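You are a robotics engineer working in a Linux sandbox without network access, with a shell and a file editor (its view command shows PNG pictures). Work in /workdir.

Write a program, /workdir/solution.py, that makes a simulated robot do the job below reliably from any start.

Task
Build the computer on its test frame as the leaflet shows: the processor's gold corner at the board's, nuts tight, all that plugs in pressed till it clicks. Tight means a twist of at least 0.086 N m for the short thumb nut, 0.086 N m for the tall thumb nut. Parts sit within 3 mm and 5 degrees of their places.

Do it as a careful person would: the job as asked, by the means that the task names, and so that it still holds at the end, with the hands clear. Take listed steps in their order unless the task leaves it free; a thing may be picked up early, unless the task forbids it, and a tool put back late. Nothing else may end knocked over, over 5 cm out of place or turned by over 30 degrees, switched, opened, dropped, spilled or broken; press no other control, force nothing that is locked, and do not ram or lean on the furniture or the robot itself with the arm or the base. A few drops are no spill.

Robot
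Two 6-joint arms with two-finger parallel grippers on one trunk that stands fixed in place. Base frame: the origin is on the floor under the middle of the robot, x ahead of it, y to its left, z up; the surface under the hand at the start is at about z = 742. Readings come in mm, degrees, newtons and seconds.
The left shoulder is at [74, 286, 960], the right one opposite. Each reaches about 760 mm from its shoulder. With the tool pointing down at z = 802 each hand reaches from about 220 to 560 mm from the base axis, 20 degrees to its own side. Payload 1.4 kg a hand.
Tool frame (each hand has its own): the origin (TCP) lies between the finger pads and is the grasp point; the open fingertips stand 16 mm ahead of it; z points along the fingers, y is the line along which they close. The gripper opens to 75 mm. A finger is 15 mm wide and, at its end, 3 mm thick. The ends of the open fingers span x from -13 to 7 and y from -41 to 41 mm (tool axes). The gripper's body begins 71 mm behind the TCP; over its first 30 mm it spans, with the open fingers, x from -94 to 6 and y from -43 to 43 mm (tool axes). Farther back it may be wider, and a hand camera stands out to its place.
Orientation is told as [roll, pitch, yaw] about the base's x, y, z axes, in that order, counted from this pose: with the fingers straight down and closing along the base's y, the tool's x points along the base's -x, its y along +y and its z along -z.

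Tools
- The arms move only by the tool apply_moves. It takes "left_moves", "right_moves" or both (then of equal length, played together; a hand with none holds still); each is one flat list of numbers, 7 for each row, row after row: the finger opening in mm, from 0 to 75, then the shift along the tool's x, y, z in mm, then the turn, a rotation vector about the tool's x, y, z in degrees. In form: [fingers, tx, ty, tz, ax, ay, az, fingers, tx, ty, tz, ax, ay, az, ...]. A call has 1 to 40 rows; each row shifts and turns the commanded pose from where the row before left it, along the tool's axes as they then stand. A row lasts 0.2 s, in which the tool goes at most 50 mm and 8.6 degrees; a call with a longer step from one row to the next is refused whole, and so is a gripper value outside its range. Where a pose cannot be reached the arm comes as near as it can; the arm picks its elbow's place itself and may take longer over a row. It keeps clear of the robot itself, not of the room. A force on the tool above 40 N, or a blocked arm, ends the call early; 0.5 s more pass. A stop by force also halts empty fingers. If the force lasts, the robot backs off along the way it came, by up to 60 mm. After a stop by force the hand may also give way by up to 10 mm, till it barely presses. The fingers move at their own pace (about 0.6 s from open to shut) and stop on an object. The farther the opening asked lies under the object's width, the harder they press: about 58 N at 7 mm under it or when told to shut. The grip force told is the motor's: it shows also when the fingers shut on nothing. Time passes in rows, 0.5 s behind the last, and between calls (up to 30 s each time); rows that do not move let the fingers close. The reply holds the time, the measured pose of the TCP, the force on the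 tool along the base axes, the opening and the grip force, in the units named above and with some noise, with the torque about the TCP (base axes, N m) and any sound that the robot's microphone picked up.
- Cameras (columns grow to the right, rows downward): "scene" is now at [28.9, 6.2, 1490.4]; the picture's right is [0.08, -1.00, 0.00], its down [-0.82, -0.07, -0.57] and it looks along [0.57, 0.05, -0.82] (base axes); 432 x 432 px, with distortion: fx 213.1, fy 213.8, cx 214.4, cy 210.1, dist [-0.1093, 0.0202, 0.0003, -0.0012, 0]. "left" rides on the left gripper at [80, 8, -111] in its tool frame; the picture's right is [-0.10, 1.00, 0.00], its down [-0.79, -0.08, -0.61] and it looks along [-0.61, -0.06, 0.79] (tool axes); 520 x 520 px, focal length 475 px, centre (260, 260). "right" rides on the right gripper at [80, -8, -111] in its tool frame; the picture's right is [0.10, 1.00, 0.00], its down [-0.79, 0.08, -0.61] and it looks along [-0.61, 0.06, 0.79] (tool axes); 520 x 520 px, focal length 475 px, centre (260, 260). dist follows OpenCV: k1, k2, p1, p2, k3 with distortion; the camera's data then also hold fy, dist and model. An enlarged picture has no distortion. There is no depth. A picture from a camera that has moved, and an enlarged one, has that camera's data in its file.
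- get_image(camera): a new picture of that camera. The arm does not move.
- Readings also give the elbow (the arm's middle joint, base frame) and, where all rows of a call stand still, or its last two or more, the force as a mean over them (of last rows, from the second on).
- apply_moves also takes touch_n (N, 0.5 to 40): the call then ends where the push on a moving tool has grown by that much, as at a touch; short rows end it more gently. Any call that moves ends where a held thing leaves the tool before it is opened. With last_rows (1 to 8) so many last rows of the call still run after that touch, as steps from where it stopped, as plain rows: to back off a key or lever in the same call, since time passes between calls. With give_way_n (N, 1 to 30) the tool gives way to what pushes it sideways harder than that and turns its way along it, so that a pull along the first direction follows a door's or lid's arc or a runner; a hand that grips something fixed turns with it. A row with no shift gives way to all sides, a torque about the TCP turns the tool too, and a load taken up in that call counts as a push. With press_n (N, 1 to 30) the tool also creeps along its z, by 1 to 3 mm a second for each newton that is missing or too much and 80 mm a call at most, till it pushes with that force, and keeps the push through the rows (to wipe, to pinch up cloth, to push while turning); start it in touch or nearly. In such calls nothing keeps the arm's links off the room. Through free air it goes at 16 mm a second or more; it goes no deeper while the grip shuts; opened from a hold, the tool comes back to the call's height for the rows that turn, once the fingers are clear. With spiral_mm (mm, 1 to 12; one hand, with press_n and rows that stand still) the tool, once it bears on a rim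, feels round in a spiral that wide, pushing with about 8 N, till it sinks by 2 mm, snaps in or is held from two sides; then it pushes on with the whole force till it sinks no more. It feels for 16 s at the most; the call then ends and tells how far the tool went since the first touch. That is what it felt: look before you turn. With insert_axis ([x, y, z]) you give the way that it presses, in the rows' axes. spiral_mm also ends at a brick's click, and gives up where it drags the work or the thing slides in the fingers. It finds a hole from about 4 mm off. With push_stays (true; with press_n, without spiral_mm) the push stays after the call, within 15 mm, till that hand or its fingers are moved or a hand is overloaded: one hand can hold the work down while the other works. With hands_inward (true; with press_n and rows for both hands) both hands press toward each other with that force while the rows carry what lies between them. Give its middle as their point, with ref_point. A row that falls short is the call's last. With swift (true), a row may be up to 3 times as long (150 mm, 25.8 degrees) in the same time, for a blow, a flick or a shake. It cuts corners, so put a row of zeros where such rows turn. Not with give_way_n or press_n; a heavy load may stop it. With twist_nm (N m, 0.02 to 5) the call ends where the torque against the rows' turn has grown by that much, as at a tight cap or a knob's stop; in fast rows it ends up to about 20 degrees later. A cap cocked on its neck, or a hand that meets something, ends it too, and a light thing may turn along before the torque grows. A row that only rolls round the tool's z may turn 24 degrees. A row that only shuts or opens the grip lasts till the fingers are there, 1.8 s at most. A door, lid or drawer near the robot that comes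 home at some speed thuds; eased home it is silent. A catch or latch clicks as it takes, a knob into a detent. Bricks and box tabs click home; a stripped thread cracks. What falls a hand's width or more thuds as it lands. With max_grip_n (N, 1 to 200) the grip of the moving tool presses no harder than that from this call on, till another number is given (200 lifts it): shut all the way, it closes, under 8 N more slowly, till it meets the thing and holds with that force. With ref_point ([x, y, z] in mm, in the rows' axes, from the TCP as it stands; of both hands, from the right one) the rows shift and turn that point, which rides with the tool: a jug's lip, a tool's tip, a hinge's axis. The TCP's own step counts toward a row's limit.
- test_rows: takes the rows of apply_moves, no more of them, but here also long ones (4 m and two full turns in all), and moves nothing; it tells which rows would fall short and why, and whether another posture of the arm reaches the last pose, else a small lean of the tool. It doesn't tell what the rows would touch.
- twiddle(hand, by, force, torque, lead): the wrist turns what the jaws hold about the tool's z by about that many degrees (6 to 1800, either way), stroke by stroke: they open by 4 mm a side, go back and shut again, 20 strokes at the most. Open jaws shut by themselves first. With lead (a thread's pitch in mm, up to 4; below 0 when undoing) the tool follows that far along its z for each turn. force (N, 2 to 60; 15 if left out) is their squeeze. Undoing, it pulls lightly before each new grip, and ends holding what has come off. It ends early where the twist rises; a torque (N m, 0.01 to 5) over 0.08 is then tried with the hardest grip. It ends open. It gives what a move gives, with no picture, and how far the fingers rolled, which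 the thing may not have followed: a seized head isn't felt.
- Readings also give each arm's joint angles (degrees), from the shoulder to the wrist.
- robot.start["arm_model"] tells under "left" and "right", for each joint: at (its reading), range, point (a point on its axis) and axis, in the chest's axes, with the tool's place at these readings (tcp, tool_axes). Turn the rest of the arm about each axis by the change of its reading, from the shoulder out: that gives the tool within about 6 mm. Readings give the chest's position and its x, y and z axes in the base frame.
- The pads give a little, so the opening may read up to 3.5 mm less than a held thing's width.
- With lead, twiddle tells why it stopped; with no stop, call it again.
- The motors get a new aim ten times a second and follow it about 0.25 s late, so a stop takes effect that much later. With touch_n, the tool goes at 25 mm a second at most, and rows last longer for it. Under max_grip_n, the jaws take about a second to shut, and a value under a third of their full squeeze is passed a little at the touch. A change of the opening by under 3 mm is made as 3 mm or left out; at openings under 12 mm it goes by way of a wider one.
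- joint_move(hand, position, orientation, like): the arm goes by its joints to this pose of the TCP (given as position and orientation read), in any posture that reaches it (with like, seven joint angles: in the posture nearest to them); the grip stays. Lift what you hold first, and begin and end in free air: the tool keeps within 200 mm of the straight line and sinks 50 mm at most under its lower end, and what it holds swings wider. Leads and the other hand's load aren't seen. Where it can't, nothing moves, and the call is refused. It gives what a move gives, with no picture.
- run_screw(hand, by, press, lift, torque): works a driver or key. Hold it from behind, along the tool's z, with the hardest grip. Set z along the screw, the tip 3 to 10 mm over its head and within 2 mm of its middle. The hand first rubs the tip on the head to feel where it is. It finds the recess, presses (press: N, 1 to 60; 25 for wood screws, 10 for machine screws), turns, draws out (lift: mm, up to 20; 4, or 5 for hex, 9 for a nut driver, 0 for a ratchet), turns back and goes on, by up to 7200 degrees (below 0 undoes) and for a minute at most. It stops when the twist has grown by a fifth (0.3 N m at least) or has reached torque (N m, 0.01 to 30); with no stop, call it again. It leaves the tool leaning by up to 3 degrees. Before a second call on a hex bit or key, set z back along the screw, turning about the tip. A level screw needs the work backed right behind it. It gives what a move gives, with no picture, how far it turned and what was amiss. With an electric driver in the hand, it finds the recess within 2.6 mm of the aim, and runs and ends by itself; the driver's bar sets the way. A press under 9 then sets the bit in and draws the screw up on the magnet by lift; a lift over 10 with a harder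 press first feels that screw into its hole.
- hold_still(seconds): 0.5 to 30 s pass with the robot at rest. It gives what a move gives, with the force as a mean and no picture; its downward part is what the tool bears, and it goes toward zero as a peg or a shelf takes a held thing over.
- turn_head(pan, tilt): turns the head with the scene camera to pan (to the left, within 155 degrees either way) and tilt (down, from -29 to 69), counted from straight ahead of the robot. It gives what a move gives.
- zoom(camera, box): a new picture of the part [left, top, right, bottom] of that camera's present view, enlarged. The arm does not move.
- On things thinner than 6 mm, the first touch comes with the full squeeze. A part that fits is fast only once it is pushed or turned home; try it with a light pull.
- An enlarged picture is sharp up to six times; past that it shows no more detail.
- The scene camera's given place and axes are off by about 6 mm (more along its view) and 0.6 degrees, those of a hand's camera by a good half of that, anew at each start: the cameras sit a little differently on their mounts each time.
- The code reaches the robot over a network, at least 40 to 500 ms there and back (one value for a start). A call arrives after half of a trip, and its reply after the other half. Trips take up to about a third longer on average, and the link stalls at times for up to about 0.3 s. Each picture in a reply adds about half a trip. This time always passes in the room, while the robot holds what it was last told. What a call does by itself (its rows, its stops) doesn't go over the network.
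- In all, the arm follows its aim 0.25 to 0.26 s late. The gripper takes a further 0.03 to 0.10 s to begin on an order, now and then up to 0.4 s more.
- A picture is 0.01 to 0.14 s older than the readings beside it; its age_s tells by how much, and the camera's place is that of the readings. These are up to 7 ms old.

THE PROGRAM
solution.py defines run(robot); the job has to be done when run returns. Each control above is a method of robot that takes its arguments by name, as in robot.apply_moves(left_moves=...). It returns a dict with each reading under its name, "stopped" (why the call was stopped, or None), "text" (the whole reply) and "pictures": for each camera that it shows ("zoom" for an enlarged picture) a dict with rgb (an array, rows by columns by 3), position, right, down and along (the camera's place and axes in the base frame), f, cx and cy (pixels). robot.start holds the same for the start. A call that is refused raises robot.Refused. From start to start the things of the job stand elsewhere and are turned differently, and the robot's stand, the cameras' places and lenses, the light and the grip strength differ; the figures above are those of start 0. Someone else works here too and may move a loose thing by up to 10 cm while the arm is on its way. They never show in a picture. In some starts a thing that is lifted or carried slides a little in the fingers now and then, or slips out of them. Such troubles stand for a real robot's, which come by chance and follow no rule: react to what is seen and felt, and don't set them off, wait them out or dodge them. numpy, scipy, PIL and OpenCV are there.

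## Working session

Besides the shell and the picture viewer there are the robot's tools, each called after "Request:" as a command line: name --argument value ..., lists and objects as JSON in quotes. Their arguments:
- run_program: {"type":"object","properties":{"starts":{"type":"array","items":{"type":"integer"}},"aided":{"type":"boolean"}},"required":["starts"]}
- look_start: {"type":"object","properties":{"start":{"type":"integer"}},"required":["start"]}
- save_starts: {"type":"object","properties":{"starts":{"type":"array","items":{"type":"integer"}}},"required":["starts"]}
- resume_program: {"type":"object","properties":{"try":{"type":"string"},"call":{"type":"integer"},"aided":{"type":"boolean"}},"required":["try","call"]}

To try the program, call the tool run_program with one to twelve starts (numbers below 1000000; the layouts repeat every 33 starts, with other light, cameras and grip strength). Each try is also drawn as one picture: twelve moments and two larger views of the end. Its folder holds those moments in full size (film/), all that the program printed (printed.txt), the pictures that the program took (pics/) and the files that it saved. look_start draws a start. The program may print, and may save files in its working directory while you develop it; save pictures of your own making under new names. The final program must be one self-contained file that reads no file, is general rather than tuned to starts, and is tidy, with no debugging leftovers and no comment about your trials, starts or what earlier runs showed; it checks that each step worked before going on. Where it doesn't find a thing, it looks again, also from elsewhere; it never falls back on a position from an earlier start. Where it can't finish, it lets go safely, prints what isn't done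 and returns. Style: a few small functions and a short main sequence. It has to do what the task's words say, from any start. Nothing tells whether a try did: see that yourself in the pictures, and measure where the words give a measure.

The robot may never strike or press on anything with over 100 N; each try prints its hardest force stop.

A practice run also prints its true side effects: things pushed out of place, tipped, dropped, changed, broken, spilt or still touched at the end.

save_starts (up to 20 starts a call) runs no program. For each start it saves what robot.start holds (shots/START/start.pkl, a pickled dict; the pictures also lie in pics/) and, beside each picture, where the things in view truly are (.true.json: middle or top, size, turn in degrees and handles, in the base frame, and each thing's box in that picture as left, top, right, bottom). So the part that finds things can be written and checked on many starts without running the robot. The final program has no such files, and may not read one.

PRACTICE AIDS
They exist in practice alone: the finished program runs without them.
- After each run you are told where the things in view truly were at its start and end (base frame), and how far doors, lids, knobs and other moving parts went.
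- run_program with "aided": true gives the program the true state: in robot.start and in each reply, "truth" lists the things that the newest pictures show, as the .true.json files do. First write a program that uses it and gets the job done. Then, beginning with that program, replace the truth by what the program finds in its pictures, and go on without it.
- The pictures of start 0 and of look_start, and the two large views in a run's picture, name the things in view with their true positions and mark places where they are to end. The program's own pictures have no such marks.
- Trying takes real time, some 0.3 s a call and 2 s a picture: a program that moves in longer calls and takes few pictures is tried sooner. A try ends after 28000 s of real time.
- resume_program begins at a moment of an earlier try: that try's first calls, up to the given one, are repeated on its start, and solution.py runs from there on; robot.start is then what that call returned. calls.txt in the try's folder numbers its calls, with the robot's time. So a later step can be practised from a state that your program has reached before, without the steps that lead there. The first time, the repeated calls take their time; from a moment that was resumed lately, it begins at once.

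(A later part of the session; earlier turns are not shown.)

View /tmp/m.png

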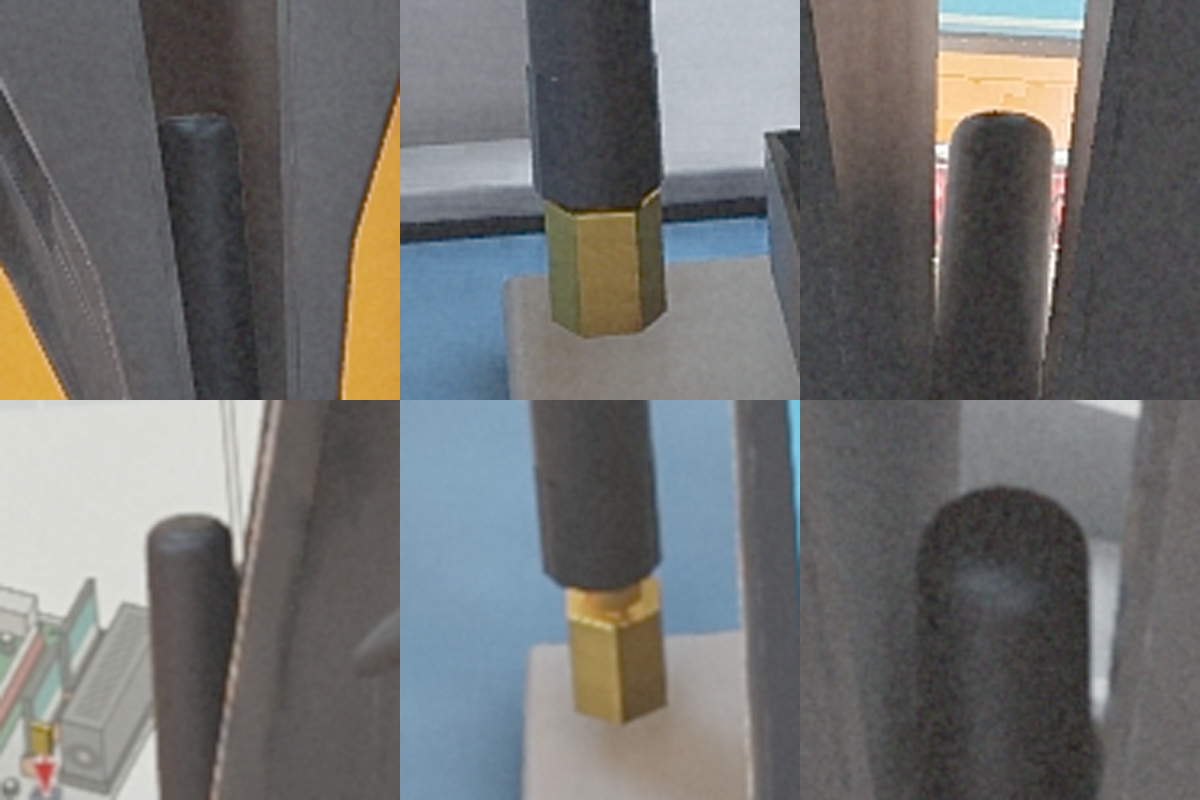

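```bash
cd /workdir && ls src exp && wc -l src/*.py && cat src/10_geom.py src/20_models.py src/25_parts.py
```

```text
exp:
ba.py
base.py
build.py
cases.pkl
cases.py
dev.py
e1.py
e2.py
e3.py
e4.py
e5.py
e6.py
ed.py
fake.py
fing.pkl
fk.sh
ins
lay0.pkl
lay1.pkl
lay10.pkl
lay11.pkl
lay12.pkl
lay13.pkl
lay14.pkl
lay15.pkl
lay16.pkl
lay17.pkl
lay18.pkl
lay19.pkl
lay2.pkl
lay3.pkl
lay4.pkl
lay5.pkl
lay6.pkl
lay7.pkl
lay8.pkl
lay9.pkl
ltray.pkl
mkcal.py
mkcases.py
mod1.py
mod2.py
ms.py
mv.py
new0.pkl
new1.pkl
new10.pkl
new11.pkl
new2.pkl
new3.pkl
new4.pkl
new5.pkl
new6.pkl
new7.pkl
new8.pkl
new9.pkl
off.py
par.sh
pk.py
poses.pkl
probe_pts.pkl
r1.py
r2.py
r3.py
r4.py
r5.py
r6.py
rp.py
rp_watch.py
rpall.sh
rs.py
rtray.pkl
scam.pkl
show.py
src_v1
src_v2
src_v3
src_v4
sum.py
t_cand.py
t_fake.py
t_plan.py
t_spot.py
t_survey.py
t_survey.sh
te.py
tr.sh
tt.py
u.py
v.py
wt.py

src:
10_geom.py
20_models.py
25_parts.py
30_vision.py
40_kin.py
50_world.py
55_search.py
57_room.py
60_arm.py
65_bench.py
70_find.py
75_plan.py
80_skills.py
85_fit.py
90_main.py
   123 src/10_geom.py
    77 src/20_models.py
    85 src/25_parts.py
   204 src/30_vision.py
    56 src/40_kin.py
   229 src/50_world.py
   179 src/55_search.py
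    67 src/57_room.py
   146 src/60_arm.py
   163 src/65_bench.py
    79 src/70_find.py
   252 src/75_plan.py
   302 src/80_skills.py
   147 src/85_fit.py
    73 src/90_main.py
  2182 total
"""Builds the computer on its test frame."""
import collections
import contextlib
import functools
import itertools
import re

import cv2
import numpy as np
from scipy.spatial import ConvexHull
from scipy.spatial.transform import Rotation

# ---------------------------------------------------------------- poses (4 x 4, mm and degrees)

inv, norm = np.linalg.inv, np.linalg.norm
X, Y, Z = np.eye(3)


def shift(x=0., y=0., z=0.):
    pose = np.eye(4)
    pose[:3, 3] = x, y, z
    return pose


def turn(x=0., y=0., z=0.):
    pose = np.eye(4)
    pose[:3, :3] = cv2.Rodrigues(np.radians([x, y, z]))[0]
    return pose


def turn_of(pose):
    return Rotation.from_matrix(pose[:3, :3]).as_rotvec(degrees=True)


def yaw_of(pose):
    return np.degrees(np.arctan2(pose[1, 0], pose[0, 0]))


def tilt_of(pose):
    return np.degrees(np.arccos(np.clip(pose[2, 2], -1, 1)))


def apply(pose, points):
    return np.asarray(points, float) @ pose[:3, :3].T + pose[:3, 3]


def about(point, step):
    """The motion that turns by step[3:] about the point and shifts by step[:3]."""
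    return shift(*(point + step[:3])) @ turn(*step[3:]) @ shift(*-point)


def step_to(a, b):
    """Shift and turn, in the outer axes, that lead from pose a to pose b."""
    return np.r_[b[:3, 3] - a[:3, 3], turn_of(b @ inv(a))]


def unit(v):
    return v / np.maximum(norm(v, axis=-1, keepdims=True), 1e-9)


# ---------------------------------------------------------------- shapes, made of convex solids

class Solid:
    def __init__(self, points, colour):
        self.points, self.colour = np.array(points, float), np.array(colour, float)
        self.box = np.array(list(itertools.product(*zip(self.points.min(0), self.points.max(0)))))
        hull = ConvexHull(self.points)
        self.planes = np.unique(hull.equations.round(5) + 0., axis=0)
        normal = hull.equations[:, :3]
        edges = [(np.delete(hull.simplices[f], k), normal[[f, g]]) for f, row in enumerate(hull.neighbors)
                 for k, g in enumerate(row) if f < g and normal[f] @ normal[g] < .9999]
        self.edges, self.faces = map(np.array, zip(*edges))

    def moved(self, pose):
        return Solid(apply(pose, self.points), self.colour)


def block(x0, x1, y0, y1, z0, z1, colour):
    return [Solid(list(itertools.product((x0, x1), (y0, y1), (z0, z1))), colour)]


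def box(x, y, width, depth, z0, z1, colour):
    return block(x - width / 2, x + width / 2, y - depth / 2, y + depth / 2, z0, z1, colour)


def rod(x, y, width, z0, z1, colour, top=None, sides=16):
    a = np.arange(sides) * 2 * np.pi / sides
    return [Solid([(x + d / 2 * np.cos(t), y + d / 2 * np.sin(t), z)
                   for d, z in ((width, z0), (top or width, z1)) for t in a], colour)]


def pin(x, y, width, z0, z1, colour):
    return rod(x, y, width, z0, z1 - width / 4, colour) + rod(x, y, width, z1 - width / 4, z1, colour, width / 2)


def slot(x, y, width, depth, z0, z1, wall, colour):
    return sum((box(x + s * (width - wall) / 2, y, wall, depth, z0, z1, colour)
                + box(x, y + s * (depth - wall) / 2, width - 2 * wall, wall, z0, z1, colour) for s in (-1, 1)), [])


def plate(outline, z0, z1, colour):
    return [Solid([(x, y, z) for z in (z0, z1) for x, y in outline], colour)]


def dots(solids, spacing):
    """Points spread over the edges and faces of a shape."""
    found = []
    for solid in solids:
        for corners in solid.points[ConvexHull(solid.points).simplices]:
            n = int(norm(corners - corners[[1, 2, 0]], axis=1).max() / spacing * 1.5) + 1
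            found += [np.array([(i, j, n - i - j) for i in range(n + 1) for j in range(n + 1 - i)]) @ corners / n]
    found = np.concatenate(found)
    corners = np.concatenate([solid.points for solid in solids])
    return np.r_[corners, found[np.unique(np.round(found / spacing), axis=0, return_index=True)[1]]]


def distance_to(solids, points):
    """How far the points are from a shape, at least; negative inside it."""
    return np.min([(points @ s.planes[:, :3].T + s.planes[:, 3]).max(-1) for s in solids], 0)


def placed(pose, solids):
    return [solid.moved(pose) for solid in solids]


# ---------------------------------------------------------------- the things (x to the right, y to the back, as on the leaflet)

GREEN, RED, WHITE, BLACK, BLUE = (45, 105, 60), (175, 40, 35), (225, 222, 212), (42, 42, 44), (40, 75, 160)
STEEL, BRASS, ORANGE, YELLOW = (165, 170, 175), (175, 140, 50), (215, 115, 40), (230, 205, 45)
GREY, MAT, SHADE, MIRROR = (185, 185, 187), (85, 140, 185), (9, 9, 9), (60, 95, 70)
DARK, COPPER, ZINC, TEAL, NAVY = (62, 64, 70), (205, 135, 60), (150, 152, 155), (65, 130, 135), (45, 60, 120)

HOLES = (-75.1, 75.3), (75.2, 75.3), (-63.1, -77), (45.1, -77)
SOCKET = shift(12, -11.7)
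BOARD_SHAPE = (box(0, 0, 170, 170, -1.7, 0, GREEN) + sum((rod(x, y, 4.9, -1, .05, BLACK) for x, y in HOLES), [])
         + block(-42, 58, 60.4, 84.4, 0, 32.3, MIRROR) + block(-42, 58, 60.4, 84.4, 32.3, 32.8, STEEL)
         + slot(-46.1, -11.8, 8.3, 140, 0, 6, 1.7, RED) + slot(72.2, -11.8, 8.3, 140, 0, 6, 1.7, RED)
         + slot(-78.2, -7.8, 8.3, 90, 0, 7.9, 1.7, WHITE) + slot(-22, 40.3, 28.3, 7.8, 0, 6.9, 1.6, BLUE)
         + slot(-18, -73.9, 26.1, 9.1, 0, 6.9, 1.6, BLACK)
         + rod(46.1, 42.3, 10.2, 0, 1.8, WHITE) + rod(46.1, 42.3, 2.7, 1.8, 7, BRASS)
         + plate([(-20.2, -28.4), (-20.2, -44), (-4.6, -44)], 0, .1, YELLOW)
         + sum((rod(-33.1, y, 5.9, 0, 6.4, MIRROR) + rod(-33.1, y, 5.9, 6.4, 6.7, GREY) for y in (-19.8, -10.8, -1.8, 7.2)), [])
         + placed(SOCKET, box(0, 0, 44.7, 44.7, 0, 2.7, BLACK))
         + sum((placed(SOCKET @ turn(0, 0, a), box(0, 20.8, 44.7, 3.1, 2.7, 5.3, WHITE)
                       + box(20.8, 15.1, 3.1, 8.3, 2.7, 5.3, WHITE) + box(-20.8, 15.1, 3.1, 8.3, 2.7, 5.3, WHITE)
                       + rod(0, 45, 8, 0, 6.5, MIRROR) + rod(0, 45, 8, 6.5, 6.8, STEEL) + rod(0, 45, 4, 6.8, 16.5, GREY))
                for a in (0, 180)), []))

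BOARD_SEAT = shift(-38.8, 4.4, 14.5)
FRAME = (block(-153.5, 156.3, -109.8, 109.8, -2.6, 0, (150, 150, 158))
         + placed(BOARD_SEAT, sum((rod(x, y, 8.4, -14.5, -1.7, BRASS) + pin(x, y, 3.9, -1.7, top, BRASS)
                                   for (x, y), top in zip(HOLES, (7.3, 3, 3, 7.3))), []))
         + sum((rod(x, 100.1, 10.2, 0, 12.1, BRASS) + pin(x, 100.1, 5.9, 12.1, 19.3, BRASS) for x in (-144, 144)), [])
         + slot(78.1, -37.1, 14.2, 77.3, 0, 25.4, 1.8, ORANGE) + slot(78.1, 47.1, 14.2, 77.3, 0, 25.4, 1.8, ORANGE)
         + slot(128.1, 4.9, 47.7, 157.4, 0, 14.3, 2.4, (20, 20, 20)) + slot(102.1, -97.3, 22.6, 15.2, 0, 12, 4.2, BLUE)
         + rod(68, -97.3, 15.7, 0, 8.3, BLACK) + rod(68, -97.3, 10.8, 8.3, 10, GREY))


def tray(x0, x1, y0, y1):
    return block(x0, x1, y0, y1, -3, 0, GREY) + block(x0 + 1, x1 - 1, y0 + 1, y1 - 1, -6, -3, BLACK)


LEFT_TRAY = (tray(-100, 100, -260, 90) + box(-55, 0, 10, 140, 0, 14, ZINC) + box(55, 0, 10, 140, 0, 14, ZINC)
             + rod(55, -172, 3, 0, 4.6, ZINC, sides=8) + box(55, -230, 24, 24, 0, 8, ZINC)
             + sum((rod(x, -125, 3.6, 0, 10.6, ZINC, sides=8) + rod(x, -230, 3.6, 0, 4.7, ZINC, sides=8) for x in (-75, -25)), [])
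             + slot(55, -122, 19, 11.5, 0, 11, 2, ZINC) + slot(-10, -178, 29, 8, 0, 10.6, 2, ZINC)
             + slot(-70, -178, 27, 10.2, 0, 7, 2, ZINC))
RIGHT_TRAY = (tray(-20, 190, -175, 195) + slot(90, 0, 21.5, 137, 0, 24, 2, ZINC)
              + sum((slot(x, 0, 12.8, 139.8, 0, 18, 2, ZINC) + slot(x * 45 / 42, 145, 13.9, 77, 0, 20, 2, ZINC) for x in (0, 42)), []))

# The mat in the base's axes, from its front left corner, and the room to keep out of beside and behind it.
TABLE_TOP, MAT_WIDTH, MAT_DEPTH = 742, 821, 448
TABLE = (block(0, 600, -MAT_WIDTH, 0, -20, 0, MAT) + block(0, 600, 0, 400, -20, 0, (140, 140, 150))
         + block(62, 400, 20, 400, 0, 33, ORANGE) + block(MAT_DEPTH + 39, 650, -MAT_WIDTH, 400, 0, 200, WHITE)
         + sum((block(MAT_DEPTH + d, 600, -415, 30, 0, 1.7 * d + 25, WHITE) for d in (0, 15, 30, 45)), []))

CHEST_FRONT = 168
CHEST = block(0, CHEST_FRONT, -420, 420, 795, 852, DARK) + rod(60, 300, 110, 852, 1000, DARK) + rod(60, -300, 110, 852, 1000, DARK)
TIP = 16.3


def taper(*levels):
    """A shape through rectangles that are given as (z, xs, ys)."""
    rings = [[(x, y, z) for x in xs for y in ys] for z, xs, ys in levels]
    return [Solid(a + b, SHADE) for a, b in zip(rings, rings[1:])]


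# A finger as the cameras see it, and the room that it takes.
FINGER = taper((13.7, (-6, 6), (0, 2.9)), (-11.7, (-27.3, 5.6), (.6, 7.6)), (-51, (-65.5, 6.4), (3.4, 23.3)), (-70, (-84, 9), (3.4, 23.3)))
FINGER_BULK = taper((TIP, (-7, 7), (0, 3)), (10, (-9, 7), (0, 3.2)), (-11.7, (-29, 7), (.6, 7.8)), (-38, (-58, 7), (2.5, 18.5)),
                    (-48, (-82, 7), (3.4, 22.5)), (-59, (-97, 8), (3.4, 26)), (-70, (-99, 9), (3.4, 28)))
FINGERS = FINGER, placed(np.diag([1., -1, 1, 1]), FINGER)
PALM = block(-96, 11, -50, 50, -100, -70, SHADE) + taper((-47, (-80, -70), (-47, 47)), (-59, (-97, -70), (-47, 47)), (-70, (-99, -70), (-47, 47)))
WRIST = rod(-44, 0, 70, -200, -100, SHADE, sides=8) + block(0, 96, -22, 22, -128, -97, SHADE)
MOUNT = {'left': shift(80.05, 8.1, -111.3) @ turn(-28.48, -31.42, 91.8),
         'right': shift(80.35, -8.15, -111.75) @ turn(-30.56, -27.75, 81.11)}


def gripper(pose, gap):
    return [(FINGERS[0], pose @ shift(y=gap / 2)), (FINGERS[1], pose @ shift(y=-gap / 2)), (PALM, pose)]


class Kind:
    """A kind of part, with its origin under its middle.

    folds: how many turns about its z leave it as it is. pinches: where it can be taken, as (point, closing axis, width).
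    rests: the poses in which it can lie on a level top. entry: how far above its seat it first touches.
    clicks: whether it plugs in. twins: the turns after which only its colours tell that it has been turned. weight: in N."""

    def __init__(self, name, solids, folds, pinches, rests, entry, clicks=True, twins=(), weight=0.):
        self.name, self.solids, self.pinches, self.entry = name, solids, pinches, entry
        self.clicks, self.twins, self.weight = clicks, twins, weight
        self.turns = np.array([turn(z=a) for a in np.arange(folds) * 360 / folds])
        self.points = np.concatenate([solid.points for solid in solids])
        self.dots, self.sole = dots(solids, 6), self.points[self.points[:, 2] < self.points[:, 2].min() + .3]
        corners = self.points[ConvexHull(self.points).vertices]
        self.feet = np.r_[corners[::len(corners) // 24 + 1], self.dots[::len(self.dots) // 30 + 1]]
        self.middle, self.size = (self.points.min(0) + self.points.max(0)) / 2, norm(np.ptp(self.points, axis=0))
        self.ups = np.concatenate([(rest @ self.turns)[:, 2, :3] for rest in [UP, *rests]])
        self.rests = [shift(*-apply(rest, self.middle)[:2], -apply(rest, self.points)[:, 2].min()) @ rest for rest in rests]

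    def within(self, points):
        low, high = points.min(0), points.max(0)
        near = [solid for solid in self.solids if (solid.box[0] < high).all() and (solid.box[-1] > low).all()]
        return distance_to(near or self.solids[:1], points) < 0


def nut(name, height, lean, entry, colour):
    solids = rod(0, 0, 10, 0, height - 11, colour) + rod(0, 0, 16, height - 11, height, colour) + rod(0, 0, 4.6, -.1, height + .1, BLACK)
    pinches = [((0, 0, height - 5), Y, 16)] + [((0, 0, z), Y, 10) for z in (.5, 11, 20) if z < height - 11]
    pinches += [((0, 0, height / 2), Z, height)]
    return Kind(name, solids, 24, pinches, [UP, turn(y=90 - lean), OVER], entry, False)


UP, OVER, FLAT, FLIPPED = turn(), turn(y=180), turn(y=90), turn(y=-90)
BOARD = Kind('main board', BOARD_SHAPE, 1, [((8, 72.4, 22), Y, 24), ((12, -11.7, 3.2), Y, 44.7), ((12, 3.4, 3.2), X, 44.7)],
             [UP], 6.6, False, weight=3.7)
NUTS = SHORT_NUT, TALL_NUT = nut('short thumb nut', 20, 0, 7.1, BRASS), nut('tall thumb nut', 42, 5, 6.4, BLUE)
PROCESSOR = Kind('processor', box(0, 0, 37.6, 37.6, 0, 1, GREEN) + box(0, 0, 36, 36, 1, 4, GREY) + box(7, 7, 10.2, 10.2, 4, 4.1, (115, 115, 118))
                 + plate([(-17, -17), (-17, -2.8), (-2.8, -17)], 4, 4.1, YELLOW),
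                 1, [((0, 0, z), axis, 37) for z in (1.6, 2.4) for axis in (X, Y)], [UP, OVER], 2.4, False, [turn(z=a) for a in (90, 180, 270)])
BEEPER = Kind('beeper', rod(0, 0, 12, 0, 16, BLACK) + rod(0, 0, 9, 16, 16.1, WHITE), 24,
              [((0, 0, z), Y, 12) for z in (10, 1, -1.5)] + [((0, 0, 8), Z, 16)], [UP, FLAT, OVER], 5.2, twins=[shift(z=16) @ OVER])
CARD = Kind('wireless card', box(0, 0, 1.7, 22, 0, 7, BRASS) + box(0, 0, 1.7, 22, 7, 30, BLUE) + box(0, 0, 3.3, 18.2, 11.3, 25.6, GREY),
            2, [((0, 0, 21), X, 3.3), ((0, 0, 21), Y, 22)], [FLAT], 6.5)
CELL = Kind('coin cell', placed(shift(z=10) @ turn(y=90), rod(0, 0, 20, -1.6, 1.6, GREY, sides=20)),
            2, [((0, 0, 14), X, 3.2), ((0, 0, 10), Y, 20)], [FLAT], 6.5)
MEMORY = Kind('memory module', box(0, 0, 1.3, 132.6, 0, 6.7, BRASS) + box(0, 0, 6, 132.6, 6.7, 32.9, RED) + box(0, 0, 6, 120.2, 32.9, 36.6, WHITE),
              2, [((0, y, 27.5), X, 6) for y in (0, -45, 45)] + [((0, y, 18.5), Z, 37) for y in (-40, 40)], [FLAT], 5.6)
COOLER = Kind('finned cooler', box(0, 0, 15.8, 105.7, 0, 2.2, COPPER) + box(0, 0, 58, 58, 3, 27.7, STEEL)
              + sum((rod(0, 45 * s, 5.5, 0, 2.3, DARK) + rod(25 * s, 25 * s, 3, 27.7, 34.5, GREY, sides=8) for s in (-1, 1)), []),
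              2, [((*off * np.cross(axis, Z)[:2], 17), axis, 58) for axis in (X, Y) for off in (0, -18, 18)], [UP], 8.5, False)
FAN = Kind('cooler fan', box(0, 0, 60, 60, 0, 15, BLACK) + rod(0, 0, 54, -.05, 15.05, (150, 80, 35), sides=20) + rod(0, 0, 25, 1, 15.1, ORANGE)
           + sum((rod(x, y, 5, -.1, 15.1, SHADE, sides=8) for x in (-25.2, 25.2) for y in (-25.2, 25.2)), []),
           4, [((0, y, 8), X, 60) for y in (0, -20, 20)], [UP], 6.8)
GRAPHICS = Kind('graphics card', box(0, 0, 1.8, 130, 8, 69, NAVY) + block(-13.6, -.9, -60, 60, 10, 66.6, DARK)
                + box(0, 0, 1.7, 84, 0, 8, BRASS) + box(-7.35, 0, 4.2, 99, 66.6, 66.7, (100, 180, 235)),
                1, [((-6.35, y, 56), X, 14.5) for y in (0, -40, 40)] + [((-6.35, y, 38.5), Z, 60) for y in (-53, 53)], [FLAT, FLIPPED], 7.5, weight=1.5)
SUPPLY = Kind('power supply', box(0, 0, 40, 149.4, 0, 81, DARK), 2, [((0, y, 66), X, 40) for y in (0, -45, 45)], [UP], 14.3, False, weight=5.8)
DRIVE = Kind('solid state drive', box(0, 0, 6.6, 69.7, 0, 100, BLACK) + box(0, 0, 6.8, 56.5, 40, 54.4, GREY) + box(0, 0, 6.8, 56.5, 54.4, 92.3, TEAL),
             2, [((0, 0, z), X, 7) for z in (86, 50)] + [((0, 0, 60), Y, 70)], [FLAT], 25.4)
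AERIAL = Kind('aerial', rod(0, 0, 12, 0, 21, BLACK) + rod(0, 0, 12, 21, 108, BLACK, 7.6),
              24, [((0, 0, z), Y, 13 - z / 20) for z in (95, 65, 35)], [turn(y=91)], 6.3)
STICK = Kind('boot stick', box(0, 0, 4.5, 12, 0, 13, STEEL) + box(0, 0, 8, 17.3, 13, 50, YELLOW),
             2, [((0, 0, z), axis, width) for z in (41, 22) for axis, width in ((X, 8), (Y, 17.3))], [FLAT], 12)
POSTS = [(*apply(BOARD_SEAT, (x, y, 0))[:2], 6) for x, y in HOLES] + [(x, 100.1, 6) for x in (-144, 144)]
TEST_FRAME = Kind('test frame', FRAME, 1, [(post, axis, 8.5 + 2 * (post[1] > 100)) for post in POSTS for axis in (X, Y)]
                  + [((78.1, y, 16), X, 14.1) for y in (-50, 60)], [UP], 0, False)

# Where the parts stand on the trays.
LEFT_HOMES = [(BOARD, shift(z=15.7)), (PROCESSOR, shift(55, -230, 8) @ turn(z=90)), (STICK, shift(55, -122) @ turn(z=90)),
              (CARD, shift(-10, -178) @ turn(z=90)), (CELL, shift(-70, -178) @ turn(z=90))]
RIGHT_HOMES = [(MEMORY, shift()), (MEMORY, shift(42)), (GRAPHICS, shift(96.6)), (DRIVE, shift(0, 145)), (DRIVE, shift(45, 145)),
               (AERIAL, shift(105, 160)), (AERIAL, shift(160, 160))]
STRAYS = [SUPPLY, FAN, COOLER, TALL_NUT, TALL_NUT, SHORT_NUT, SHORT_NUT, BEEPER]

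# The leaflet's steps: each part, whether it goes on the board or on the frame, and its seat there.
STEPS = [(BOARD, False, BOARD_SEAT), *[(SHORT_NUT, False, BOARD_SEAT @ shift(*HOLES[k])) for k in (0, 3)],
         (PROCESSOR, True, SOCKET @ shift(z=3.4)), (BEEPER, True, shift(46.1, 42.3, 1.8)),
         (CARD, True, shift(-22, 40.3, .4) @ turn(z=90)), (CELL, True, shift(-18, -73.9) @ turn(z=90)),
         (MEMORY, True, shift(-46.1, -11.8, .4)), (MEMORY, True, shift(72.2, -11.8, .4)), (COOLER, True, SOCKET @ shift(z=8)),
         (TALL_NUT, True, SOCKET @ shift(0, 45, 10.2)), (TALL_NUT, True, SOCKET @ shift(0, -45, 10.2)),
         (FAN, True, SOCKET @ shift(z=35.5)), (GRAPHICS, True, shift(-78.2, -7.8, .4)), (SUPPLY, False, shift(128.1, 4.9)),
         (DRIVE, False, shift(78.1, 47.1)), (DRIVE, False, shift(78.1, -37.1)), (STICK, False, shift(102.1, -97.3) @ turn(z=90)),
         (AERIAL, False, shift(-144, 100.1, 12.1)), (AERIAL, False, shift(144, 100.1, 12.1))]
```

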